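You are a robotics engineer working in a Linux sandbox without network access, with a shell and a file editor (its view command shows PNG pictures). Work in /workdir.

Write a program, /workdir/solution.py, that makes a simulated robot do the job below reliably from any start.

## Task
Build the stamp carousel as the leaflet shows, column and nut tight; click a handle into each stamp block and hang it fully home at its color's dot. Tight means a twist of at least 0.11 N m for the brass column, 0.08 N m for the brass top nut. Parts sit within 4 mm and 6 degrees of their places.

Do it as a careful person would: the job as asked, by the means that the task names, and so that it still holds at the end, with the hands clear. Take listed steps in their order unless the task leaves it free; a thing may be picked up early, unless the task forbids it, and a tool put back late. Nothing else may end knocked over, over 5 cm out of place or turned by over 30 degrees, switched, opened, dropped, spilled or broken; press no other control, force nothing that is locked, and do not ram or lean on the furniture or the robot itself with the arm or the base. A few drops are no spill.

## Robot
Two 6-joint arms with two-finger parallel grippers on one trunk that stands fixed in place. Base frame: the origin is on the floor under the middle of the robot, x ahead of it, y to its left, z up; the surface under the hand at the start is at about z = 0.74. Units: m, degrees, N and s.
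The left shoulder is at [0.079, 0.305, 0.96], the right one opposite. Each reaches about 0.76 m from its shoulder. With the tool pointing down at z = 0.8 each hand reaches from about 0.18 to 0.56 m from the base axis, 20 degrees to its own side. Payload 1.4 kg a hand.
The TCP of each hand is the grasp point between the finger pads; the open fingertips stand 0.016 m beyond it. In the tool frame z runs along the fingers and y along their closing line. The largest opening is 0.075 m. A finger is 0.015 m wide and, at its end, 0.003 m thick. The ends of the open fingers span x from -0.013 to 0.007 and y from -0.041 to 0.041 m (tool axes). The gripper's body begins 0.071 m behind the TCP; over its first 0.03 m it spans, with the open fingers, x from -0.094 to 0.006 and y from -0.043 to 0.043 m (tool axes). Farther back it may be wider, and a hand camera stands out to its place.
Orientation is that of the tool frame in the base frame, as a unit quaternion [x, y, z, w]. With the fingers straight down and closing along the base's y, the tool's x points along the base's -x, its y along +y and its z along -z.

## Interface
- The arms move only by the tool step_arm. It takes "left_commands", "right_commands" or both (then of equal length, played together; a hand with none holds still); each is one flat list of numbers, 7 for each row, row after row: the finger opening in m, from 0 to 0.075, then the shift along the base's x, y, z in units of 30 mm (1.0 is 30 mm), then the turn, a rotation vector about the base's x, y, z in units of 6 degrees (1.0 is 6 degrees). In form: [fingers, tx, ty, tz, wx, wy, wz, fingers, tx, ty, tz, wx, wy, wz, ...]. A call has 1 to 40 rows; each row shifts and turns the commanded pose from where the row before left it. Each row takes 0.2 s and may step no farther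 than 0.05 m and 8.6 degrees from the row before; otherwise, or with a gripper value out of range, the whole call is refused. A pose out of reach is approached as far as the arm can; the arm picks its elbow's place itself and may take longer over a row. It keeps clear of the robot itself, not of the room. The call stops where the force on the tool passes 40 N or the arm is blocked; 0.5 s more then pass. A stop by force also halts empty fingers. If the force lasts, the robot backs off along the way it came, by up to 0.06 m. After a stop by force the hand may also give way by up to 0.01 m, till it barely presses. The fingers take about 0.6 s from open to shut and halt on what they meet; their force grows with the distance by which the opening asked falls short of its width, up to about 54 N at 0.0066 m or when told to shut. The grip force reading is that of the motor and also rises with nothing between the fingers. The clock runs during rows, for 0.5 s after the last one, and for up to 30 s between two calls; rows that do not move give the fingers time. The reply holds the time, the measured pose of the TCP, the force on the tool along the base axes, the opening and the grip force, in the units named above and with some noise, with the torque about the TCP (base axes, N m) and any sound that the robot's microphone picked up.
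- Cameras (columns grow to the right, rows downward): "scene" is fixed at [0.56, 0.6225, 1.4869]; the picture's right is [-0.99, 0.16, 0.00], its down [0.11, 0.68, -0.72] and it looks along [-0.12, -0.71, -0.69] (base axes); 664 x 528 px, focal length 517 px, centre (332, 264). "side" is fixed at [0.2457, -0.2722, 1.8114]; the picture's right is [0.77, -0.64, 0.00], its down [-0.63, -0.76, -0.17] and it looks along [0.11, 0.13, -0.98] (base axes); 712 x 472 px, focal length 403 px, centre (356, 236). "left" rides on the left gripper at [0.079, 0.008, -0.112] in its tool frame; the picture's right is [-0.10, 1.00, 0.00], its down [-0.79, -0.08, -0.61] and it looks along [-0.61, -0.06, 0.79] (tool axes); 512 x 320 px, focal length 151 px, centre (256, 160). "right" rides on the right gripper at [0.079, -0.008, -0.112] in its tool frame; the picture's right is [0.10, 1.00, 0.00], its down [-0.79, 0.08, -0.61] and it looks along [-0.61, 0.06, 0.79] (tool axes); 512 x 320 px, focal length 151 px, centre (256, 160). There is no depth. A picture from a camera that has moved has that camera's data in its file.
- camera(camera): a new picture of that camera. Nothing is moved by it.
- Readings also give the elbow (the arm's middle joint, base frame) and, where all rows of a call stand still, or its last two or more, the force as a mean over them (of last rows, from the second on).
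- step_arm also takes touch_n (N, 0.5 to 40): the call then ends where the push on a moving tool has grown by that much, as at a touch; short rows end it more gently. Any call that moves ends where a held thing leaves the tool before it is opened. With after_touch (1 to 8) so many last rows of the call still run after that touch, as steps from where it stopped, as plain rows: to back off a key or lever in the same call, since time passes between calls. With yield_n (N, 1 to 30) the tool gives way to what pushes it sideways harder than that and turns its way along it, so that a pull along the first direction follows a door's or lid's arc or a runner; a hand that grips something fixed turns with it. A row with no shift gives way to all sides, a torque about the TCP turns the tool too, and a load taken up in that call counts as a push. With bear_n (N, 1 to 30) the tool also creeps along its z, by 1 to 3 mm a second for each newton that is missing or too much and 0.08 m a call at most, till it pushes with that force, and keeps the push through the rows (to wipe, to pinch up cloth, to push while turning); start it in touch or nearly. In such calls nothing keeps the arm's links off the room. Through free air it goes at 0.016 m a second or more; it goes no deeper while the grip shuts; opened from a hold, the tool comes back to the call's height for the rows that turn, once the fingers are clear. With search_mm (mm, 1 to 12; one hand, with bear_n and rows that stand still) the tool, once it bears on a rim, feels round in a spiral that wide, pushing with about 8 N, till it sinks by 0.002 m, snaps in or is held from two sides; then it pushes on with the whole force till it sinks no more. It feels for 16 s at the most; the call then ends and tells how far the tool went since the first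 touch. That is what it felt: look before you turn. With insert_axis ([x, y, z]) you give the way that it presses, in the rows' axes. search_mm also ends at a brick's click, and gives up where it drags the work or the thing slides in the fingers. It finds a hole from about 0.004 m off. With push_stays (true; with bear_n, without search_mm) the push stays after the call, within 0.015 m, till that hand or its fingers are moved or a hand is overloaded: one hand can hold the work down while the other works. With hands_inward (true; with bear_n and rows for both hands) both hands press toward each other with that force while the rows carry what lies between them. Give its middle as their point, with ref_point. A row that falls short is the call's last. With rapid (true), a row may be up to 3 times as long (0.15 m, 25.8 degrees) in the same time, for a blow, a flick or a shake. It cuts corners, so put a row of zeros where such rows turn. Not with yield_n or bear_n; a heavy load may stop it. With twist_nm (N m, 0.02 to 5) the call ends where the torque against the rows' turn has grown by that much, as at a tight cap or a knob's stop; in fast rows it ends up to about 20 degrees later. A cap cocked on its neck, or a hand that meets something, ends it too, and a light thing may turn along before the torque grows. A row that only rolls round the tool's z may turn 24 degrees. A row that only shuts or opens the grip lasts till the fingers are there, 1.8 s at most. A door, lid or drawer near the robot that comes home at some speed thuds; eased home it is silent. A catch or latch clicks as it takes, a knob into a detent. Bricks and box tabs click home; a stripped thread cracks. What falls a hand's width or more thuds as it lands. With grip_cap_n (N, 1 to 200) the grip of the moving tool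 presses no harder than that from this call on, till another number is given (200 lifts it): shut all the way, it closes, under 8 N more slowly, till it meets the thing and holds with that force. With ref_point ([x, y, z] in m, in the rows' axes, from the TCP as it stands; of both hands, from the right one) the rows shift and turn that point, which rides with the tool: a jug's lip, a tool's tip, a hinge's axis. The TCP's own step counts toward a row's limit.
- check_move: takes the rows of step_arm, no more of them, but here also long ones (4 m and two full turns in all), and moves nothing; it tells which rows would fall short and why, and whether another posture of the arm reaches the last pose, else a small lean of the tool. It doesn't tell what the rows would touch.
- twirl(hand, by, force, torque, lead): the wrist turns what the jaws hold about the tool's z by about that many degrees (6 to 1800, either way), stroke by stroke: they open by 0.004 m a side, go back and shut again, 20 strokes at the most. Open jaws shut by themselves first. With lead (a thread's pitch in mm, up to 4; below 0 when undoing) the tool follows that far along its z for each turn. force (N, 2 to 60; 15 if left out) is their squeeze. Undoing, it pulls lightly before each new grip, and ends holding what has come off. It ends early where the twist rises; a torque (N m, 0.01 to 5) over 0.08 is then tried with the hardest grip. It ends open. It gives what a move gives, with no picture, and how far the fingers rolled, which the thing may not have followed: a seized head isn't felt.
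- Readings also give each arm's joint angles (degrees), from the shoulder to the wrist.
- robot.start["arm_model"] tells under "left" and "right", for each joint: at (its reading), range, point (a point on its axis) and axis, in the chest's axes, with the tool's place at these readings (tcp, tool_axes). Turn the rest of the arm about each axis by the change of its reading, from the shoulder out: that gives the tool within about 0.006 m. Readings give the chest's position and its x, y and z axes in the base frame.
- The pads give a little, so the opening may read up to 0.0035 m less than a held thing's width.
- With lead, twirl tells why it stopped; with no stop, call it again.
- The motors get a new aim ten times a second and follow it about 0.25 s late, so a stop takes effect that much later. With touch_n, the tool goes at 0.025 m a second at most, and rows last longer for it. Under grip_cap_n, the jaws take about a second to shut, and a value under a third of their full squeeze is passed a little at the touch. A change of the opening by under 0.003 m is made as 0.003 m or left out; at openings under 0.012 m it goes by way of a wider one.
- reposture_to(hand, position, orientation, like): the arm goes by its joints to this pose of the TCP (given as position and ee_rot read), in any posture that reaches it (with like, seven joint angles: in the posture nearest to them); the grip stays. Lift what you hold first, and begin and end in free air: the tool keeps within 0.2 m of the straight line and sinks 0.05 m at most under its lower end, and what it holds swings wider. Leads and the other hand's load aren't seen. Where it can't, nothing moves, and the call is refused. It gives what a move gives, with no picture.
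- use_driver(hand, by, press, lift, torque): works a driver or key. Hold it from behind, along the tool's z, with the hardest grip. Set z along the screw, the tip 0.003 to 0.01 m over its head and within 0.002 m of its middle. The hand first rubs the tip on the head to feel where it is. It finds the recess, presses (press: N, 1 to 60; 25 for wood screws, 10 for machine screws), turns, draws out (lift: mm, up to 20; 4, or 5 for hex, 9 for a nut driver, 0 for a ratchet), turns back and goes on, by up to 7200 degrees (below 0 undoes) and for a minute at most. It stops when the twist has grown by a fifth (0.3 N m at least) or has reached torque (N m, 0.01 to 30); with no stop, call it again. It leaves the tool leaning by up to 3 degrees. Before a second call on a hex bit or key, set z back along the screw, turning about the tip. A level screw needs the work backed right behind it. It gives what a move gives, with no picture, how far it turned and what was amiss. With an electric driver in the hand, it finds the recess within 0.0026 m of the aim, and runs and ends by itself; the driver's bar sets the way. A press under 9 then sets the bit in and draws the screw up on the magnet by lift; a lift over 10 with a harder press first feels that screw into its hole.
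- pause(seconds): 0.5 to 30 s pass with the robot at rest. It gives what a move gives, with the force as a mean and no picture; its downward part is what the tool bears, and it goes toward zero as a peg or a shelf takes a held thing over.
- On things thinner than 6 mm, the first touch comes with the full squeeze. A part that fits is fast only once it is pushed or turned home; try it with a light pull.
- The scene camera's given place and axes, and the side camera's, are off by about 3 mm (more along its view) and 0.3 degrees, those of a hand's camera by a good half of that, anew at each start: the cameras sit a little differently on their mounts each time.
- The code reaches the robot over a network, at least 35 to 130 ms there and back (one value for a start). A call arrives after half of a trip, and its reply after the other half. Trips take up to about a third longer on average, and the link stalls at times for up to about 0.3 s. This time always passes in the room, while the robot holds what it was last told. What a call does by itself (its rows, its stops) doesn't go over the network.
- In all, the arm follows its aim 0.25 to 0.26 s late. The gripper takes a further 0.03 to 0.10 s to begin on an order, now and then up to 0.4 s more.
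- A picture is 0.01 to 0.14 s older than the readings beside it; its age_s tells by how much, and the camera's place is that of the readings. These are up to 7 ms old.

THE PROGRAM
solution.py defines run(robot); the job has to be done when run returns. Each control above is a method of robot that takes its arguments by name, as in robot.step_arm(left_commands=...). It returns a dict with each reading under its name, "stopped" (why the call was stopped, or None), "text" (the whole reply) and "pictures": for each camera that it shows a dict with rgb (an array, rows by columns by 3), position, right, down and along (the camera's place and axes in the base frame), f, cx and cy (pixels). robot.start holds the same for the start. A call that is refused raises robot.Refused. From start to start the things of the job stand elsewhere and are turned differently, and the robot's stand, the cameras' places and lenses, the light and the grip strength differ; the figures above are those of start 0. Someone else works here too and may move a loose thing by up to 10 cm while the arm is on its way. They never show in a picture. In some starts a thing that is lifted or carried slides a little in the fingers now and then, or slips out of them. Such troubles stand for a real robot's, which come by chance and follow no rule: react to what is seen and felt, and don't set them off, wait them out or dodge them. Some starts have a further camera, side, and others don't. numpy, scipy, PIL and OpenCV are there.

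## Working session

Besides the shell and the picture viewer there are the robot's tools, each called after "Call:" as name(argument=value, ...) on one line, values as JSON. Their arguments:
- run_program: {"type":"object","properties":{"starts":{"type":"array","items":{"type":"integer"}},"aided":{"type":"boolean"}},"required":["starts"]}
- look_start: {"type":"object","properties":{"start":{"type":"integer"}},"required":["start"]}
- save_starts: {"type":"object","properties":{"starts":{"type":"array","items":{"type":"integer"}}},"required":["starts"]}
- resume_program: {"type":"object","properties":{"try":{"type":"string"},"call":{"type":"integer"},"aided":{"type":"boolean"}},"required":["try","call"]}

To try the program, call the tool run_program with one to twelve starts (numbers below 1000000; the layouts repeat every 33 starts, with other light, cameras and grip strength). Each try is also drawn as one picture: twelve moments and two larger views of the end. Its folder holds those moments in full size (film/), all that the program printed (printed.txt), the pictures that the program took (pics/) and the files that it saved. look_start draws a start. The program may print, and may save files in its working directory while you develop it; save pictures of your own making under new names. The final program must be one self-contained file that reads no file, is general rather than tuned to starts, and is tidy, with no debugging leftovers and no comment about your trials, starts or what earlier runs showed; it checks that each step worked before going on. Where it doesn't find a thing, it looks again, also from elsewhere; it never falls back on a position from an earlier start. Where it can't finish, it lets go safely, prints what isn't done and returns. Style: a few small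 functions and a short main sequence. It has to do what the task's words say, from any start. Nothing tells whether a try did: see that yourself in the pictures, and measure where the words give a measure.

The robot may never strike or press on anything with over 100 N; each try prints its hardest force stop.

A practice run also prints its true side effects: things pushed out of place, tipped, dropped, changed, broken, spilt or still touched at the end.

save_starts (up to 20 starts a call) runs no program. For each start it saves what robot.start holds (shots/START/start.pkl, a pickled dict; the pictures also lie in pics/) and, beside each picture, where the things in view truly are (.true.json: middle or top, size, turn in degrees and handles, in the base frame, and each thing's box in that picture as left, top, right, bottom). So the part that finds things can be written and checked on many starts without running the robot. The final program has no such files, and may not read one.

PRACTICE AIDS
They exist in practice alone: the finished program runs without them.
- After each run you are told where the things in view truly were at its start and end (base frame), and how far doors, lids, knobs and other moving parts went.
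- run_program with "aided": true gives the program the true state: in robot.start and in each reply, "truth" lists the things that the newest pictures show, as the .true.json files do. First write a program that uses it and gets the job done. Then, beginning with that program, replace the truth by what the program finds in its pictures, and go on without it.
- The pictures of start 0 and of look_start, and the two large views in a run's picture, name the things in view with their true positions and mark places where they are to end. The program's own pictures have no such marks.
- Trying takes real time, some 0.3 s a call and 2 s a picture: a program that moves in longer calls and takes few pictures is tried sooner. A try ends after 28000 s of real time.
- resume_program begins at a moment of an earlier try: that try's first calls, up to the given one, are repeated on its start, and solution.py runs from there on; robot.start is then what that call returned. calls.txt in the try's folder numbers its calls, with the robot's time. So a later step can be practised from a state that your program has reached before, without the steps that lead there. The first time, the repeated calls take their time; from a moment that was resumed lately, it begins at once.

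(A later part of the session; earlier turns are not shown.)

```bash
cd /workdir; python dev/pics.py 038_start218 list 1600 1925 | cut -c1-1500; echo; python dev/pics.py 038_start222 list 440 1320 | tr ' ' '\n' | grep -E ':[LRS]$' | tr '\n' ' '; python - <<'EOF'
import cv2,numpy as np
a=cv2.imread('/workdir/runs/038_start218/film.png')[400:]; b=cv2.imread('/workdir/runs/038_start222/film.png')[600:]
cv2.imwrite('/workdir/tmp/n2.png',np.vstack([a,b]))
EOF
```

```text
834:1602 835:1604 836:1604:L 837:1606 838:1608 839:1609 840:1611 841:1612 842:1613 843:1614 844:1615 845:1616 846:1617 847:1618 848:1620 849:1621 850:1622 851:1623 852:1624 853:1626 854:1627 855:1629 856:1632 857:1633 858:1635 859:1646 860:1646:L 861:1648 862:1649 863:1649:L 864:1651 865:1652 866:1653 867:1654 868:1655 869:1657 870:1657:L 871:1660 872:1660:L 873:1660:S 874:1663 875:1665 876:1666 877:1667 878:1667:L 879:1667:S 880:1670 881:1671 882:1673 883:1674 884:1675 885:1676 886:1677 887:1679 888:1679:L 889:1680:S 890:1703 891:1703:L 892:1705 893:1705:L 894:1707 895:1708 896:1710 897:1712 898:1712:L 899:1726 900:1728 901:1728:L 902:1730 903:1732 904:1733 905:1735 906:1735:L 907:1773 908:1777 909:1778:R 910:1780 911:1781 912:1781:R 913:1783 914:1784 915:1785 916:1786 917:1787 918:1789 919:1789:R 920:1793 921:1793:R 922:1795 923:1796 924:1797 925:1800 926:1800:R 927:1803 928:1803:R 929:1806 930:1806:R 931:1808 932:1809 933:1810 934:1813 935:1813:R 936:1826 937:1831 938:1831:L 939:1831:R 940:1834 941:1834:L 942:1834:R 943:1836 944:1837 945:1838 946:1839 947:1840 948:1841 949:1844 950:1846 951:1862 952:1864 953:1876 954:1878 955:1883 956:1883 957:1884 958:1885 959:1886 960:1887 961:1887 962:1888 963:1889 964:1890 965:1891 966:1892 967:1892 968:1893 969:1894 970:1895 971:1896 972:1897 973:1897 974:1898 975:1899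 976:1900 977:1901 978:1902 979:1902 980:1903 981:1904 982:1908 983:1909 984:1909 985:1910 986:1911 987:1912 988:1913 989:1914 990:1914 991:1915 992:1916 993:1917 994:19

216:441:L 219:447:R 221:450:R 223:453:R 225:456:R 227:460:S 229:494:R 231:499:R 238:510:R 245:521:L 247:525:L 250:531:L 252:534:L 254:537:L 256:540:L 259:547:R 261:549:R 263:552:R 265:556:R 267:560:S 269:586:R 271:590:R 279:601:R 281:609:R 288:617:R 291:626:L 293:628:L 298:633:L 305:646:L 307:651:L 310:656:L 312:659:L 314:664:L 316:667:L 319:673:R 321:677:R 323:680:R 325:684:R 327:688:S 329:717:L 334:722:L 341:730:L 344:736:L 445:851:L 453:862:L 455:866:L 458:871:L 460:874:L 462:877:L 464:881:L 467:887:R 469:890:R 471:893:R 473:896:R 475:901:S 477:923:L 479:925:L 487:934:L 490:940:L 589:1054:L 596:1064:L 598:1068:L 601:1074:L 603:1077:L 605:1081:L 607:1084:L 610:1091:R 612:1093:R 614:1097:R 616:1100:R 618:1104:S 620:1127:L 625:1136:L 627:1141:L 630:1146:L 632:1149:L 634:1152:L 636:1155:L 639:1161:R 641:1164:R 643:1168:R 645:1171:R 647:1175:S 649:1208:L 651:1212:L 654:1217:L 656:1220:L 658:1223:L 660:1226:L 663:1232:R 665:1235:R 667:1239:R 669:1241:R 671:1245:S 673:1279:L 675:1281:L 682:1290:L 684:1298:L 692:1307:L 
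```

View /workdir/tmp/n2.png

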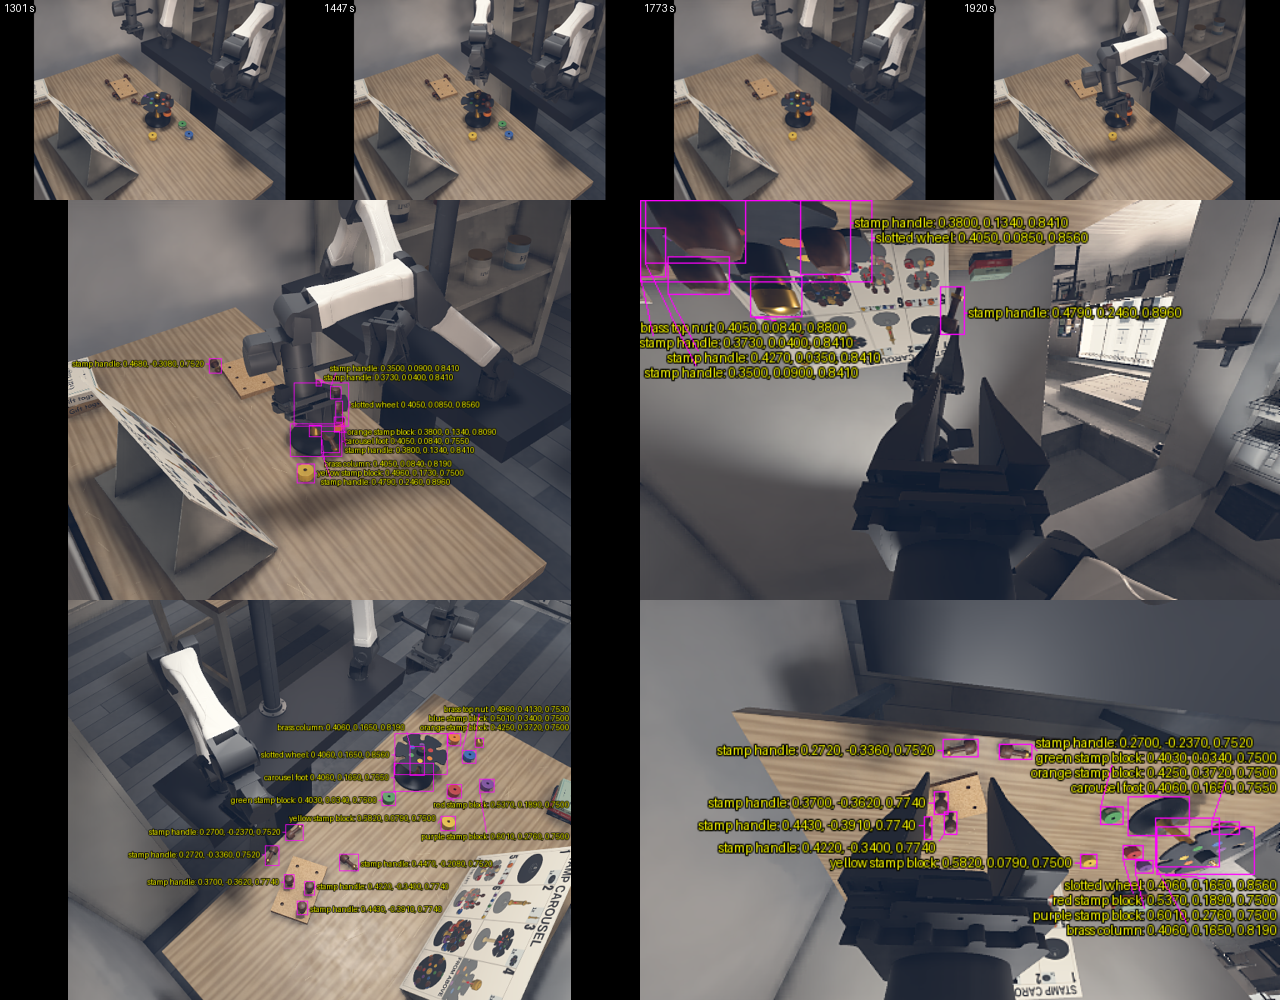

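```bash
cd /workdir && cat src/85_main.py && cat src/70_skills.py
```

```text
# ---------------------------------------------------------------- the main sequence

def lift_clear(arm):
    """Lifts what a hand holds; from under the wheel it is drawn out first."""
    for wheel in [wheel for wheel in parts(arm.rig, 'wheel') if wheel.sure]:
        out = (arm.load.middle - wheel.middle) * [1, 1, 0]
        if norm(out) < 0.1 and spot(arm.load.pose)[2] < wheel.middle[2]:
            arm.line(frame(unit(out) * 0.105 - out) @ arm.pose(), 0.004)
    arm.load.built, arm.load.missed = False, True
    back_off(arm, LIFT)


def free_hands(rig):
    """After a mishap: eases off, gives up what is built in or lost, draws the hands back, and puts the rest down."""
    for arm in rig.arms:
        arm.mishaps.append(arm.pose())
        if arm.load and (arm.load.built and 'stamp' not in arm.load.kind or abs(arm.width - arm.hold.width + 0.001) > 0.006):
            arm.load.pass_to(None)
        bear(arm)
    if 'pop' in rig.heard and stamps_at_work(rig):
        unjoin(rig, max(stamps_at_work(rig), key=lambda stamp: bool(stamp.holder)))
    rig.heard = ''
    for arm in sorted(rig.arms, key=lambda arm: bool(arm.load)):
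        if arm.load:
            lift_clear(arm)
        elif arm.hold and not arm.parked():
            withdraw(arm)
            swing_over(arm, arm.joints(arm.home))
    empty_hands(rig)


def attempt(rig, step):
    """Carries out a step; after a mishap it looks over the table and tries again.  Tells whether it got done."""
    for tries in range(8):
        try:
            if tries:
                free_hands(rig)
                survey(rig)
            step(rig)
            return True
        except Trouble as trouble:
            print('Trouble:', trouble); note('TROUBLE', trouble)
    return False


def steps():
    yield 'look over the table', survey
    yield 'stand the foot in a free place', stand_foot
    yield 'screw the column on', fit_column
    yield 'put the wheel on', fit_wheel
    yield 'screw the nut on', fit_nut
    for colour in ('orange', 'red', 'purple', 'blue', 'green', 'yellow'):
        yield f'click a handle into the {colour} block', partial(click_handle, colour)
        yield f'hang the {colour} stamp', partial(hang_stamp, colour)
    yield 'check the stamps', check_stamps


def run(robot):
    rig, todo = Rig(robot), list(steps())
    while todo and attempt(rig, todo[0][1]):
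        todo.pop(0)
    if todo:
        print('Not done:', '; '.join(name for name, _ in todo))
    for tidy in (free_hands, park) if todo else (park,):
        attempt(rig, tidy)


# ---------------------------------------------------------------- looking at parts

OUTLOOKS = [([0.31, 0.30, 0.91], (0, 15, 0)), ([0.50, 0.33, 0.90], (35, 22, 0)),
            ([0.50, 0.08, 0.90], (-15, 28, -25)), ([0.33, 0.05, 0.90], (-70, 10, -40))]       # for the left hand
SHADED = {'yellow': 'brass', 'brass': 'walnut'}     # what a material may pass for in the shade of a hand


def look_round(arm, stray):
    """Pictures of the table from several sides, each from up to so far off the usual place."""
    views = []
    for place, (yaw, lean, toward) in OUTLOOKS:
        tool = frame(np.multiply(place, [1, arm.sign, 1]), attitude(yaw * arm.sign, lean, toward * arm.sign))
        q = arm.joints(tool) + stray * RANDOM.uniform(-1, 1, 6) * [1, 0, 0, 0, 1, 3]
        free = [q for q in [raised(arm, q, up) for up in (0, 5, 10, 20)] if path_clearance(arm, [q], obstacles(arm)) > 0.03]
        if free:
            travel(arm, arm.pose(free[0]))
            views.append(arm.look())
    swing_over(arm, arm.joints(arm.home))
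    return views


def look_at_wheel(rig):
    """Pictures of the carousel's wheel from above, from two sides."""
    arm, over, views = rig.builder, at_height(the(rig, 'column').middle, TABLE + 0.22), []
    ahead = bearing(over - arm.chain.root)
    for yaw in (ahead + 40, ahead - 40):
        travel(arm, frame(over - 0.02 * level(yaw), attitude(yaw, 15, ahead)))
        views.append(arm.look())
    return views


def look_everywhere(rig):
    """Pictures of the table from all cameras.  The first ones fix the frame that all is measured in."""
    first = rig.table is None
    views = look_at_wheel(rig) if any(wheel.built for wheel in parts(rig, 'wheel')) else []
    park(rig)
    if first:
        rig.scene()
    views += [view for arm in rig.arms for view in look_round(arm, 0.0 if first else 0.15)]
    if first:
        rig.calibration.freeze(views)
    return views + [rig.scene()]


def survey(rig):
    """Looks over the table, and searches for the parts that are not where they were."""
    first, views = rig.table is None, look_everywhere(rig)
    rig.table = rig.table or Table(views)
    if any(wheel.sure for wheel in parts(rig, 'wheel')):
        check_slots(rig, views)
    for part in [part for part in rig.parts if not part.built and not part.holder]:
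        if part.missed or not measured(rig, part, views, 0.5):
            rig.parts.remove(part)
    for view, part in product(views, rig.parts):
        blot(view, view.clear, part)
    for least, kind in product((0.5, 0.3), SHAPES):
        if missing(rig, kind):
            search(rig, kind, views, least)
    if first:
        rig.table.note_clutter(rig.parts)


def the(rig, kind):
    if not parts(rig, kind):
        raise Trouble(f'the {kind} is not to be seen')
    return parts(rig, kind)[0]


def freedom_of(part):
    """The likely errors of a part's pose, as shifts and turns about its middle."""
    if not part.holder:
        return np.diag([0.003, 0.003, 0.0002, 0, 0, 0.15]) if part.built else resting(part.shape)
    tool, play = part.holder.pose(), [[0.04], [0.05], [0.04]] if part.kind == 'handle' else [[0.008], [0.035], [0.008]]
    shifts, turns = tool[:3, :3].T * [[0.002], [0.001], [0.0012]], tool[:3, :3].T * play
    return np.block([[shifts, 0 * shifts], [np.cross(turns, part.middle - carry(tool, PAD[None])), turns]])


def credible(part, pose, masked):
    """Whether a new pose of a held part is near the old one, or else fits the pictures clearly better."""
    shape, before = part.shape, part.pose
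    if max(norm(spot(pose, end) - spot(before, end)) for end in (0, shape.height)) < 0.003:
        return True
    sharper = outline_match(shape, pose, masked) - outline_match(shape, before, masked) if part.kind == 'handle' else 0.0
    return part.score + 0.4 * sharper > agreement(shape, before[None], masked)[0] + 0.05


def measured(rig, part, views, least=0.25):
    """Fits a part's pose to new pictures; tells whether they bear it out.  All that is built moves with what carries it."""
    before, others, shape = part.pose, [other for other in rig.parts if other is not part], part.shape
    for view in views if shape.material == 'yellow' or shape.material == 'brass' and part.holder else []:
        view.shares[shape.material] = cv2.add(view.shares[shape.material], view.shares[SHADED[shape.material]])
    masked, turned = sights(views, sample(part), others), before @ ROLLS
    start = turned[agreement(shape, turned, masked).argmax()] if shape.dots and part.built else before
    pose, part.score = fit(shape, start, masked, freedom_of(part))
    if norm(spot(pose) - spot(start)) > 0.002:
        pose, part.score = fit(shape, pose, masked, freedom_of(part))
    if part.holder and not credible(part, pose, masked):
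        return False
    if part.score > least:
        part.pose = pose
        for other in others if part.sure else []:
            if other.built:
                other.pose = pose @ inverse(before) @ other.pose
    return part.score > least


def measure(rig, part, views, least=0.13):
    """Corrects a part's pose by close pictures.  What a hand holds is known by feel to be there."""
    large = part.shape.radius > 0.05 and not part.built
    if not measured(rig, part, views, 0.3 if large else 0.13) and not part.holder and (large or part.score < least):
        raise Trouble(f'the {part.kind} is not where it should be')


# ---------------------------------------------------------------- taking parts up and putting them down

WEIGHT = {'foot': 11.5, 'column': 2.1, 'wheel': 1.0, 'nut': 0.8}


def park(rig):
    for arm in sorted(rig.arms, key=lambda arm: bool(arm.load)):
        if not arm.parked():
            swing_over(arm, arm.joints(arm.home))


def reach(arm, tool, within=0.001, tip=PAD, step=0.01):
    """Moves straight to a pose and makes sure that the pads, or the tip of an upright load, are there."""
    arm.line(tool, step)
    if not arm.settle(tool, within, tip, axis(tool) if tip is PAD else UP):
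        raise Trouble(f'something is in the way of the {arm.name} hand')


def close(arm, width, force=200):
    arm.grip(0, force)
    if not -0.004 < arm.width - width < 0.002:
        raise Trouble(f'the {arm.name} hand missed its hold')


def grasp(arm, part, hold, tool, looks=True):
    """Closes the hand on a part, measuring it twice on the way."""
    mount, arm.hold, arm.opening = inverse(tool) @ part.pose, hold, hold.opening
    travel(arm, tool @ BACK)
    part.missed = True
    for share, within, least in ((0.5, 0.003, 0.11), (0, 0.001, 0.02)):      # at the last it lies in the hand's shadow
        if looks:
            measure(arm.rig, part, [eye.look() for eye in (arm, part.holder) if eye], least)
        reach(arm, part.pose @ inverse(mount) @ frame(spot(BACK) * share), within, step=0.007)
    close(arm, hold.width, hold.force)
    part.pass_to(arm)
    part.missed = False
    across, lengthwise = spot(part.mount, hold.height) * [0, 1, 0], axis(part.mount)
    part.mount = nudged(part.mount, np.r_[-across, rotvec(swing(lengthwise, lengthwise * [1, 0, 1]))], hold.height)


def back_off(arm, way):
    """Moves the hand along a way, as far as the arm allows."""
    poses = [frame(way * share) @ arm.pose() for share in (1, 0.7, 0.4)]
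    for pose in [pose for pose in poses if arm.room(pose) > -3][:1]:
        arm.line(pose, 0.01)


def withdraw(arm):
    """Opens the hand and draws it back along its fingers."""
    arm.press(0 * UP)
    if arm.load:
        arm.load.pass_to(None)
    arm.grip(max(arm.hold.opening, arm.opening))
    back_off(arm, -0.05 * axis(arm.pose()))


def bear(arm):
    """Lets the hand exert just the force that carries its load."""
    arm.press(UP * WEIGHT.get(arm.load and arm.load.kind, 0.0))


def lift(arm):
    lifted = frame(LIFT) @ arm.pose()
    bear(arm)
    arm.line(lifted, 0.008)
    measured(arm.rig, arm.load, [arm.look()])


def pick(arm, part, hold):
    grasp(arm, part, hold, tool_for(arm, part, hold.mount, hold.opening, where(part)))
    lift(arm)


def hand_over(part, hold):
    giver = part.holder
    gives, takes = meeting(part, hold)
    travel(giver, gives)
    grasp(giver.other, part, hold, giver.pose() @ inverse(gives) @ takes)
    withdraw(giver)
    bear(part.holder)
    back_off(part.holder, -0.05 * axis(part.holder.pose()))


def take(part, steps):
    """Follows a route; returns the arm that then holds the part."""
    if not steps:
        raise Trouble(f'no hand can take the {part.kind} where it belongs')
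    pick(steps[0][0], part, steps[0][1])
    if steps[1:]:
        hand_over(part, steps[1][1])
    return part.holder


def ease(arm, goal):
    """What it costs to have the held part at a goal."""
    suits = arm in (goal.arms or arm.rig.arms) and abs(arm.hold.tilt) <= goal.tilt
    return best_tool(arm, arm.load.mount, arm.hold.opening, goal, others_than(arm.rig, arm.load))[0] if suits else np.inf


def empty_hands(rig):
    """Puts down what the hands hold, at handy places near by."""
    for arm in rig.arms:
        if arm.load:
            dislike = lambda places: remoteness([arm], places) + (norm((places - arm.load.middle)[:, :2]) / 0.08) ** 2
            put(arm, free_places(rig, arm.load, dislike))


def fetch(rig, part, goal):
    """Gets a part into a hand that can bring it to a goal, if need be by way of a handier place."""
    if part.holder and ease(part.holder, goal) < 9:
        return part.holder
    empty_hands(rig)
    cost, steps = route(rig, part, goal)
    if cost > 9:
        detours = [detour(rig, part, goal, arms) for arms in (rig.arms, [rig.left], [rig.right])]
        total, first_steps, nearer = min(detours, key=lambda entry: entry[0])
        if total < cost or first_steps and not steps:
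            put(take(part, first_steps), nearer)
            steps = route(rig, part, goal)[1]
    return take(part, steps)


def bring(arm, goal):
    """Carries the held part to where its way to the goal begins; returns the part's pose at the goal."""
    part = arm.load
    tool = tool_for(arm, part, part.mount, arm.hold.opening, goal)
    travel(arm, frame(goal.way) @ tool)
    return tool @ part.mount


def put(arm, goal):
    """Sets the held part down on the table; from a little above it if the fingertips would get there first."""
    part, over = arm.load, UP * (0.0 if ease(arm, goal) < 15 else 0.006)
    pose = bring(arm, Goal(frame(over) @ goal.poses, costs=goal.costs))
    measured(arm.rig, part, [arm.look()])
    reach(arm, frame(UP * 0.006) @ pose @ inverse(part.mount), 0.003)
    arm.line(frame(-UP * 0.001) @ pose @ inverse(part.mount), 0.003)
    shift = (part.middle - spot(pose, part.shape.middle)) * [1, 1, 0]
    withdraw(arm)
    part.pose = frame(shift - over) @ pose
    if not part.missed:
        measure(arm.rig, part, [arm.look()])


def move(rig, part, goal):
    put(fetch(rig, part, goal), goal)


# ---------------------------------------------------------------- fitting parts together

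TIGHT = 0.2     # N m on the wrist at rest, well over its friction and over what is asked for
OFFSETS = np.array([[x, y, 0] for x, y in product(np.linspace(-0.006, 0.006, 31), repeat=2)])


def on_top(part, height, **demands):
    """The goal of standing on a part's axis."""
    return Goal(frame(spot(part.pose, height)) @ ROLLS, UP * 0.025, **demands)


def peck(arm, tool, carrying, above):
    """Sets the held part down from so far above a pose of the hand, and presses lightly."""
    if norm(arm.push - carrying):
        arm.follow(arm.straight(frame(UP * 0.002) @ arm.pose()), carrying)
        arm.line(frame(UP * (spot(tool) - spot(arm.pose()) + above)) @ arm.pose(), 0.004)
    reach(arm, frame(UP * above) @ tool, above / 5, spot(arm.load.mount), 0.004)
    arm.line(frame(-UP * 0.002) @ tool, 0.002)
    arm.press(carrying - 4.5 * UP)


def likeliest(landings, sunk, expected):
    """The offset at which a part most likely goes in, after it did or did not at others."""
    near = lambda points: np.exp(-(norm((OFFSETS[:, None] - points)[..., :2]) / 0.0012) ** 4)
    prior = (1 + (norm(OFFSETS - expected) / 0.003) ** 2) ** -3
    return OFFSETS[(near(OFFSETS) @ (prior * np.where(sunk, near(landings) + 0.003, 1 - 0.9 * near(landings)).prod(1))).argmax()]


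def seat(arm, base, height, depth):
    """Sets the held part on the peg or hole of a base: feels the rim beside it, then tries round about until it sinks in."""
    part, carrying = arm.load, arm.push
    axes = bring(arm, on_top(base, height))[:3, :3]
    back_off(arm, -0.015 * unit(arm.pose()[:3, 0] * [1, 1, 0]))      # out of the camera's sight of the base
    view = arm.look()
    measure(arm.rig, part, [view])
    if part.kind != 'wheel':        # it hides what it goes on
        measure(arm.rig, base, [view])
    hole, part.missed = spot(base.pose, height), True
    tool, sight = frame(hole, axes) @ inverse(part.mount), (hole - view.eye) / (hole - view.eye)[2]
    peck(arm, frame(unit(np.cross(UP, sight)) * (depth + 0.003)) @ tool, carrying, 0.011)
    landings, drift = (spot(part.pose) - hole)[None], 0 * UP
    note('   rim ', mm(landings[-1]), arm.force)
    if landings[0, 2] < -0.007:
        raise Trouble(f'the {part.kind} does not meet the {base.kind}')
    for _ in range(14):
        rim = landings[:, 2].max()
        offset = likeliest(landings, landings[:, 2] < rim - 0.55 * depth, rim * (sight - UP))   # errors lie along the sight
        peck(arm, frame(offset - drift + UP * rim) @ tool, carrying, 0.0035)
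        landings = np.vstack([landings, spot(part.pose) - hole])
        drift = drift + (landings[-1] - offset) * [1, 1, 0] / len(landings)
        note('   peck', mm(offset), mm(landings[-1]), arm.force)
        if landings[-1, 2] < rim - 0.55 * depth:
            part.missed = False
            return
    raise Trouble(f'the {part.kind} does not go in')


def upright(centre, yaws):
    """Poses of a hand that points straight down with its pads at a point."""
    return frame(centre) @ spin(yaws) @ frame(-DOWN @ PAD, DOWN)


def roll(arm, start, centre, degrees, **options):
    """Turns the hand from a pose round the vertical through a point; returns why it stopped short."""
    turns = spin(degrees * eased(int(abs(degrees) / 8) + 4))
    return arm.play(arm.rows([arm.joints(tool) for tool in frame(centre) @ turns @ frame(-centre) @ start]), **options)


def stroke_ends(arm, centre):
    """The yaws between which an upright hand can turn clockwise round a point."""
    yaws = bearing(centre - arm.chain.root) + np.arange(110, -111, -5)
    free = yaws[arm.room(upright(centre, yaws)) > 3]
    if len(free) < 12:
        raise Trouble(f'the {arm.name} hand has no room to turn')
    return free[0], free[-1]


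def yaw_of(arm):
    ahead = bearing(spot(arm.pose()) - arm.chain.root)
    return ahead + (bearing(-arm.pose()[:3, 0]) - ahead + 180) % 360 - 180


def stroke(arm, centre, first, last):
    """Grips what stands at a centre and turns it clockwise; tells whether it was tight from the outset."""
    reach(arm, upright(centre, first), 0.0015)
    close(arm, 0.0255)
    roll(arm, upright(centre, first), centre, -10)
    tight = arm.torque[2] > TIGHT
    show(arm, 'test')
    if not tight:
        roll(arm, upright(centre, first - 10), centre, last - first + 10, twist_nm=0.3)
        show(arm, 'stroke')
    arm.grip(0.05)
    return tight


def tighten(arm, part, base, home, grip, turns):
    """Screws a seated part down by about so many turns to its home height on a base, gripping it at a height."""
    rig, centre = arm.rig, spot(base.pose, home + grip)
    first, last = stroke_ends(arm, centre)
    part.built = base.built = base.sure = True
    if arm.load:
        part.turned = max(yaw_of(arm) - last, 0)
        roll(arm, arm.pose(), centre, -part.turned)
        withdraw(arm)
    part.pose, arm.opening = frame(spot(base.pose, home + 0.004)), 0.05
    travel(arm, upright(centre, yaw_of(arm).clip(last, first)) @ frame(spot(BACK) * 0.7))
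    measure(rig, base, [arm.look()])
    tight = False
    while not tight and part.turned < 360 * (turns + 4):
        centre = spot(base.pose, home + grip + 0.005 * max(1 - part.turned / 360 / turns, 0))
        roll(arm, upright(at_height(centre, spot(arm.pose(), PAD[2])[2]), yaw_of(arm)), centre, first - yaw_of(arm))
        tight = stroke(arm, centre, first, last) and part.turned > 180 * turns
        part.turned += max(first - yaw_of(arm), 30)
    withdraw(arm)
    part.pose = frame(spot(base.pose, home))
    if not tight:
        raise Trouble(f'the {part.kind} does not get tight')
    part.sure = True
    measured(rig, base, [arm.look()])
```

```bash
cd /workdir && cat src/50_table.py && cat src/60_plan.py
```

```text
# ---------------------------------------------------------------- the table, and keeping clear of what is on it

def patches(mask, size):
    """The convex hulls of a mask's large patches that are so many cells wide, the largest first."""
    wide = cv2.morphologyEx(np.uint8(mask), cv2.MORPH_OPEN, np.ones((size, size)))
    outlines = cv2.findContours(wide, cv2.RETR_EXTERNAL, cv2.CHAIN_APPROX_SIMPLE)[0]
    return [cv2.fillConvexPoly(np.zeros_like(wide), cv2.convexHull(outline), 1)
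            for outline in sorted(outlines, key=cv2.contourArea, reverse=True) if cv2.contourArea(outline) > 400]


def distance_map(mask):
    return (cv2.distanceTransform(np.uint8(mask == 0), cv2.DIST_L2, 5) - 0.5) * CELL


def on_map(image, points, outside):
    return lookup(image, ((points[..., :2] - GRID[0, 0, :2]) / CELL)[..., ::-1], outside)


class Table:
    """The table's top, the cork rack on it, and large things that are no parts."""
    RACK = np.array([0.05, 0.0825, 0.015])      # its corner from the middle of its underside

    def __init__(self, views):
        shares = [material_map(some, GRID, 'wood') + material_map(some, GRID, 'cork') for some in (views, views[:-1])]
        self.bare = blur(np.maximum(*shares), 1) > 0.62         # the arms hide some of it from the last view, the scene's
        self.top = (patches(self.bare, 7) or [np.uint8(self.bare)])[0]
        self.edge, self.clutter = distance_map(1 - self.top), np.ones_like(self.top, np.float32)
        cork = material_map(views, GRID + UP * self.RACK, 'cork') * self.top
        place = GRID.reshape(-1, 3)[blur(cork, 9).argmax()]
        rim = np.array([[x, y, 0] for x, y in product(np.linspace(-1, 1, 15), repeat=2) if max(abs(x), abs(y)) == 1])
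        inner, outer = [np.vstack([rim * (self.RACK + side * far) for far in (0.003, 0.008, 0.02)]) for side in (-1, 1)]
        placed = lambda x: nudged(frame(place), x @ np.diag([0.012, 0.02, 0, 0, 0, 0.5])[[0, 1, 5]])
        contrast = lambda poses: (on_map(cork, carry(poses, inner), 0.0) - on_map(cork, carry(poses, outer), 0.0)).sum(1)
        self.rack = placed(climb(lambda x: 5 * contrast(placed(x)), 3, 8))

    def note_clutter(self, parts):
        covered = (self.top > self.bare) & (self.rack_gap(GRID) > 0.02)
        for part in parts:
            covered &= norm((GRID - part.middle)[..., :2]) > part.shape.radius + 0.025
        self.clutter = distance_map(sum(patches(covered, 13), 0 * self.top))

    def rack_gap(self, points):
        return (np.abs(carry(inverse(self.rack), points)) - self.RACK).max(-1)

    def gap(self, points):
        """How far points stay from the rack and the clutter."""
        return np.minimum(self.rack_gap(points), np.maximum(on_map(self.clutter, points, 1.0), points[..., 2] - TABLE - 0.3))


def others_than(rig, part):
    """Surface points of all parts but one."""
    return np.vstack([np.zeros((0, 3))] + [other.surface for other in rig.parts if other is not part])


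def obstacles(arm):
    """Surface points of all that an arm must not touch on its way."""
    return np.vstack([others_than(arm.rig, arm.load), carry(arm.other.pose(), hand(arm.other.width).surface)])


def clearance(rig, solid, poses, cloud):
    """How far a solid stays from everything at each of these poses.  The flat table may be come nearer to."""
    surface = carry(poses, solid.surface)
    gaps = np.minimum(2.5 * (surface[..., 2] - TABLE), rig.table.gap(surface) if rig.table else 1.0)
    return np.minimum(gaps.min(-1), solid.gap(carry(inverse(poses), cloud)).min(-1, initial=1.0))


def free_room(rig, places, *without):
    """The radius of bare table round some places."""
    room = np.minimum(on_map(rig.table.edge, places, 0.0), rig.table.gap(places))
    for part in rig.parts:
        if part not in without and not part.holder:
            room = np.minimum(room, cKDTree(part.surface[:, :2]).query(places[..., :2])[0])
    return room


def raised(arm, q, degrees):
    """Motor angles with the shoulder drawn back, which lifts the hand and, as far as can be, keeps its lean."""
    return np.clip(q + np.radians(degrees) * np.array([0, -1, 0, 1, 0, 0]), *(arm.chain.limits + [[0.04], [-0.04]]))


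def through(corners):
    """Motor angles for rows that start and end gently and pass the given ones."""
    corners = np.array(corners)
    sizes = np.degrees(np.abs(np.diff(corners, axis=0))) / [4.5, 4.5, 5.5, 7, 7, 8]
    ends = np.r_[0, np.cumsum(sizes.max(1) + 1e-6)]
    along = ends[-1] * eased(int(0.9 * ends[-1]) + 4)
    return np.array([np.interp(along, ends, joint) for joint in corners.T]).T


def path_clearance(arm, path, cloud):
    tools = np.array([arm.pose(q) for q in path])
    gaps = np.minimum(clearance(arm.rig, hand(max(arm.opening, arm.width)), tools, cloud), body_gap(tools) + 0.025)
    if arm.load:
        gaps = np.minimum(gaps, clearance(arm.rig, arm.load.shape, tools @ arm.load.mount, cloud))
    return gaps


def travel(arm, goal):
    """Takes the hand to a pose, over whatever is in the way.  An idle other hand is parked first."""
    if not arm.other.load and not arm.other.parked():
        swing_over(arm.other, arm.other.joints(arm.other.home))
    swing_over(arm, arm.joints(goal))


def stand_offs(arm, q):
    """These motor angles, and others from which the hand gets to them straight down or along its fingers."""
    backs = [back for far in (0.06, 0.12) for back in (frame(UP * far) @ arm.pose(q), arm.pose(q) @ frame(-UP * far))]
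    return list(enumerate([q] + [arm.joints(back) for back in backs if arm.room(back) > 0]))


def swing_over(arm, goal):
    """Moves the motors to a goal along the first of ever wider ways that is free enough."""
    cloud, ends, best = obstacles(arm), np.array([arm.q, goal]), (-1.0, None)
    least = np.minimum(path_clearance(arm, ends, cloud) - 0.003, 0.025)
    pairs = sorted(product(stand_offs(arm, arm.q), stand_offs(arm, goal)), key=lambda pair: pair[0][0] + pair[1][0])
    rises = sorted(product((0, 6, 13, 22, 32), repeat=2), key=sum)
    for count, (((_, start), (_, end)), (first, second)) in enumerate(product(pairs, rises)):
        path = through([arm.q, start, raised(arm, start, first), raised(arm, end, second), end, goal])
        checks = np.vstack([path, (path[1:] + path[:-1]) / 2])
        apart = np.degrees(np.abs(checks[:, None] - ends).max(-1))
        wanted = np.minimum(least + 0.003 * np.maximum(apart - 2, 0), 0.028).min(1)
        best = max(best, ((path_clearance(arm, checks, cloud) - wanted).min(), path), key=lambda entry: entry[0])
        if best[0] > -min(0.0001 * count, 0.008):
            break
    if best[0] < -0.02:
        arm.mishaps.append(arm.pose(goal))
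        raise Trouble(f'the {arm.name} hand finds no free way')
    arm.follow(best[1])


# ---------------------------------------------------------------- choosing holds

ROLLS = spin(np.arange(0, 360, 15))
BACK = frame(-UP * 0.05)        # from where a hand closes in along its fingers
LIFT = UP * 0.04
FROM_ABOVE, FAR_OUT = (0, 10, 20, 30, 40, 47, 53, 56, -15, -30), (50, 53, 56)
ACROSS = (90, 75, 60, 45, 40, 105, 120, 135, 142, -90, -75, -60, -45, -38, -105, -120)

# Where parts are held, in mm: from and to which height, how wide they are there, and the tilts of the hand.
KNOB, NECK, FERRULE = (41, 53, 24.6, FROM_ABOVE + ACROSS), (17, 26, 10, ACROSS), (8.5, 13, 16, ACROSS)
STATIONS = {
    'foot': [(22, 30, 7.2, FROM_ABOVE)],
    'column': [(94, 108, 8, FROM_ABOVE), (30, 44, 17.6, ACROSS), (60, 74, 17.2, ACROSS)],
    'wheel': [(8, 22, 26, FROM_ABOVE), (14, 22, 26, FAR_OUT)],
    'nut': [(7, 18, 26, FROM_ABOVE + ACROSS), (11, 18, 26, FAR_OUT)],
    'block': [(6, 20, 38, FROM_ABOVE + ACROSS), (14, 21, 38, FAR_OUT)],
    'handle': [KNOB, NECK, FERRULE],
    'stamp': [(53, 65, 24.6, FROM_ABOVE + ACROSS), (6, 20, 38, ACROSS)]}


class Hold:
    """A way to hold a part: its axis lies between the pads, tilted from the fingers' direction."""

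    def __init__(self, station, tilt, place, margin):
        low, high, self.width = np.array(station[:3]) / 1000
        self.tilt, self.height, self.opening = tilt, (low + high) / 2, min(self.width + 2 * margin, OPEN)
        self.force = 12 if high - low < 0.006 else 200      # a narrow rim topples under a hard squeeze
        self.mount = frame(place) @ pitch(180 + tilt) @ frame(-UP * self.height)
        x, _, z = carry(self.mount, UP * np.linspace(low, high, 9)[:, None]).T
        depth = np.min([0.0175 - z, 0.004 - x, 0.75 * (x + 0.012) + 0.66 * (0.0175 - z)], 0)
        self.cost = 6 * (1 - np.clip(depth / 0.006, 0, 1).mean()) + 40 * norm(place - PAD) + 0.008 / margin


@lru_cache(maxsize=None)
def holds(kind):
    """The holds in which the fingers meet nothing of the part but its station, the best first."""
    shape, found = SHAPES[kind], []
    for station in STATIONS[kind.split()[-1]]:
        margins = {'handle': (0.008, 0.004), 'column': (0.01, 0.005)}.get(kind, (0.01,))
        for tilt, x, z, margin in product(station[3], (-0.001, -0.004, -0.008), (0.005, 0.008, 0.011, 0.014, 0.017), margins):
            hold = Hold(station, tilt, np.array([x, 0, z]), margin)
            hold.cost += 1000 * max(0.0035 - shape.gap(carry(inverse(hold.mount), hand(hold.opening).surface)).min(), 0)
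            if hand(hold.width + 0.002).gap(carry(hold.mount, shape.surface)).min() > 0:
                found.append(hold)
    found.sort(key=lambda hold: hold.cost)
    return [hold for hold in found if hold.cost < max(6.2, found[0].cost + 2.5)]


class Goal:
    """Poses that a part may take, each at a cost; the way that it comes there from; who may bring it, how tilted."""

    def __init__(self, poses, way=LIFT, costs=0.0, arms=None, tilt=180):
        self.poses, self.way, self.costs, self.arms, self.tilt = poses, way, costs, arms, tilt


def where(part):
    """The goal of taking a part up from where it is."""
    awkward = angle(axis(part.pose), UP) > 60 or norm(part.middle[:2]) > 0.6
    return Goal(part.pose @ spin(bearing(part.pose[2, :3]) + np.arange(0, 360, 5 if awkward else 15)))


def strain(arm, tools, way):
    """The cost of working at these poses: leaning, near the end of a joint's range, or just as it went wrong before."""
    room = np.min([arm.room(poses) for poses in (tools, tools @ BACK, frame(way) @ tools)], 0)
    lean = angle(axis(tools), -UP)
    askew = angle(-tools[..., :3, 0] * [1, 1, 0], (spot(tools) - arm.chain.root) * [1, 1, 0])
    cramped = (np.maximum(15 - room, 0) / 8) ** 2 + 2.5 * np.maximum(4 - room, 0)
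    again = sum((norm(spot(tools) - spot(pose)) < 0.07) & (norm(tools[..., :3, :3] - pose[:3, :3]).max(-1) < 0.5) for pose in arm.mishaps)
    return np.where(room > 0.5, cramped + (lean / 35) ** 2 + (askew / 120) ** 2 + 1.5 * again, np.inf)


def crowding(gap):
    return np.inf if gap < -0.001 else (max(0.009 - gap, 0) / 0.004) ** 2 + 4000 * max(0.0015 - gap, 0)


def cheapest(bounds, extra, limit=np.inf):
    """The least of bounds[i] + extra(i, how much it may be) under a limit, and its i."""
    best = limit, None
    for i in np.argsort(bounds):
        if bounds[i] >= best[0] - 0.2:
            break
        cost = bounds[i] + extra(i, best[0] - bounds[i])
        if cost < best[0]:
            best = cost, i
    return best if best[1] is not None else (np.inf, None)


def work_clearance(arm, opening, tool, way, cloud):
    """How far the hand stays from things as it comes and goes.  It need not, but had better, be free to rise."""
    ends = np.array([tool @ BACK, frame(way) @ tool])
    poses = np.array([*frame(UP * 0.05) @ ends, *ends, tool, tool @ frame(spot(BACK) / 2), frame(way / 2) @ tool])
    gaps = clearance(arm.rig, hand(opening), poses, cloud[norm(cloud - spot(tool, -0.1)) < 0.27])
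    return min(max(gaps[:2].min() - 0.006, 0.0013), gaps[2:].min())


def best_tool(arm, mount, opening, goal, cloud, limit=np.inf):
    """The cost and pose of the hand that has a part at its goal in the easiest way."""
    tools = goal.poses @ inverse(mount)
    above = carry(tools, hand(opening).corners)[..., 2].min(-1) > TABLE
    bounds = np.full(len(tools), np.inf)
    if above.any():
        bounds[above] = strain(arm, tools[above], goal.way)
    cost, i = cheapest(bounds + goal.costs, lambda i, _: crowding(work_clearance(arm, opening, tools[i], goal.way, cloud)), limit)
    return cost, None if i is None else tools[i]


def tool_for(arm, part, mount, opening, goal):
    tool = best_tool(arm, mount, opening, goal, others_than(arm.rig, part))[1]
    if tool is None:
        raise Trouble(f'the {arm.name} hand has no room to work with the {part.kind}')
    return tool


def best_hold(arm, part, goals, choice, limit):
    """The cost and hold with which an arm best has a part at all these goals."""
    choice = [hold for hold in choice if all(abs(hold.tilt) <= goal.tilt for goal in goals)]
    if not choice or any(arm not in (goal.arms or arm.rig.arms) for goal in goals):
        return np.inf, None
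    cloud = others_than(arm.rig, part)
    tools = goals[0].poses @ inverse(np.array([hold.mount for hold in choice]))[:, None]
    least = strain(arm, tools, goals[0].way).min(1) + sum(np.min(goal.costs) for goal in goals)

    def extra(i, spare):
        total = -least[i]
        for goal in goals:
            if total < spare:
                total += best_tool(arm, choice[i].mount, choice[i].opening, goal, cloud, spare - total)[0]
        return total
    cost, i = cheapest([hold.cost for hold in choice] + least, extra, limit)
    return cost, None if i is None else choice[i]


def route(rig, part, goal):
    """The cheapest way for a part to its goal: its cost, and the arms with their holds in turn."""
    choice, best = holds(part.kind), (30.0, [])
    for arm in sorted(rig.arms, key=lambda arm: norm(part.middle - arm.chain.root)):
        cost, hold = best_hold(arm, part, [where(part), goal], choice, best[0])
        if hold:
            best = cost, [(arm, hold)]
    low = [hold for hold in choice if hold.height < 0.4 * part.shape.height and abs(hold.tilt) > 55]
    high = [hold for hold in choice if hold.height > 0.75 * part.shape.height and abs(hold.tilt) < 25]
    for arm in rig.arms if low and high else ():
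        first, giving = best_hold(arm, part, [where(part)], low, best[0])
        second, taking = best_hold(arm.other, part, [goal], high, best[0] - first)
        if taking and giving:
            best = first + second, [(arm, giving), (arm.other, taking)]
    return best


def meeting(part, hold):
    """Poses for the hand that holds a part and for the other one to take it over, low above the table."""
    giver, taker, count = part.holder, part.holder.other, 20000
    places = RANDOM.uniform([0.25, -0.3, TABLE + 0.04], [0.6, 0.3, TABLE + 0.22], (count, 3))
    poses = frame(places, Rotation.random(count, random_state=RANDOM).as_matrix()) @ frame(-UP * part.shape.middle)
    gives = poses @ inverse(part.mount)
    takes = poses @ spin(RANDOM.uniform(0, 360, count)) @ inverse(hold.mount)
    risk = 15 * (places[:, 2] - TABLE) + 30 * np.maximum(0.12 - on_map(giver.rig.table.edge, places, 0.0), 0)
    for one, other in ((gives, takes), (takes, gives)):     # the robot keeps each camera off the other wrist
        risk += 200 * np.maximum(0.15 - norm(carry(one, BULGES[1:2]) - carry(other, BULGES[3:]))[:, 0], 0)
    cloud = others_than(giver.rig, part)
    giving = hand(giver.width + 0.02)

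    def extra(i, _):
        room = min(work_clearance(giver, giver.width + 0.02, gives[i], 0 * UP, cloud),
                   work_clearance(taker, hold.opening, takes[i], 0 * UP, cloud),
                   clearance(giver.rig, part.shape, poses[i], cloud))
        between = work_clearance(taker, hold.opening, takes[i], 0 * UP, carry(gives[i], giving.surface))
        return crowding(room / 3) + crowding(between / 1.5)
    i = cheapest(strain(giver, gives, 0 * UP) + strain(taker, takes, 0 * UP) + risk, extra)[1]
    if i is None:
        raise Trouble('the hands find no place to meet')
    return gives[i], takes[i]


def free_places(rig, part, dislike):
    """The goal of resting a part on bare table, at places that are disliked the least."""
    places = GRID[::2, ::2].reshape(-1, 3)
    size = max(part.shape.radius, part.shape.height * 0.7 * (part.shape.rests[0][1] > 0))
    spare = free_room(rig, places, part) - size
    if rig.site is not None and part.kind != 'foot':
        spare = np.minimum(spare, norm(places - rig.site) - SITE_ROOM - 0.01)
    brink = 60 * np.maximum(0.11 - on_map(rig.table.edge, places, 0.0), 0)
    costs = np.where(spare > 0.008, dislike(places) + brink + 40 * np.maximum(0.04 - spare, 0), np.inf)
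    best = np.argsort(costs)[RANDOM.integers(0, 1 + RANDOM.integers(0, 250, 240))]
    makeshift = (np.arange(240) % 4 == 0) * (len(part.shape.rests) > 1)
    height, tilt = np.array(part.shape.rests)[makeshift * 1].T
    poses = frame(places[best] + np.outer(height / 1000, UP)) @ spin(RANDOM.uniform(0, 360, 240)) @ pitch(tilt)
    poses = poses @ ROLLS[RANDOM.integers(0, 24, 240)] @ frame(-UP * part.shape.middle)
    return Goal(poses, costs=costs[best] - min(costs.min(), 99) + 12 * makeshift)


def remoteness(arms, places):
    """How awkward places are for these arms."""
    spans = np.array([norm((places - arm.chain.root)[..., :2]) for arm in arms])
    return (np.maximum(spans - 0.43, 0) ** 2 + np.maximum(0.3 - spans, 0) ** 2).sum(0) / 0.06 ** 2


def detour(rig, part, goal, arms):
    """The cost of getting a part to its goal by way of a place handy for these arms, the route there, and that place."""
    nearer = free_places(rig, part, partial(remoteness, arms))
    (cost, steps), before = route(rig, part, nearer), part.pose
    if not steps:
        return np.inf, [], None
    arm, hold = steps[-1]
    part.pose = tool_for(arm, part, hold.mount, hold.opening, nearer) @ hold.mount
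    onward, nearer, part.pose = route(rig, part, goal)[0], where(part), before
    return cost + onward, steps, nearer
```

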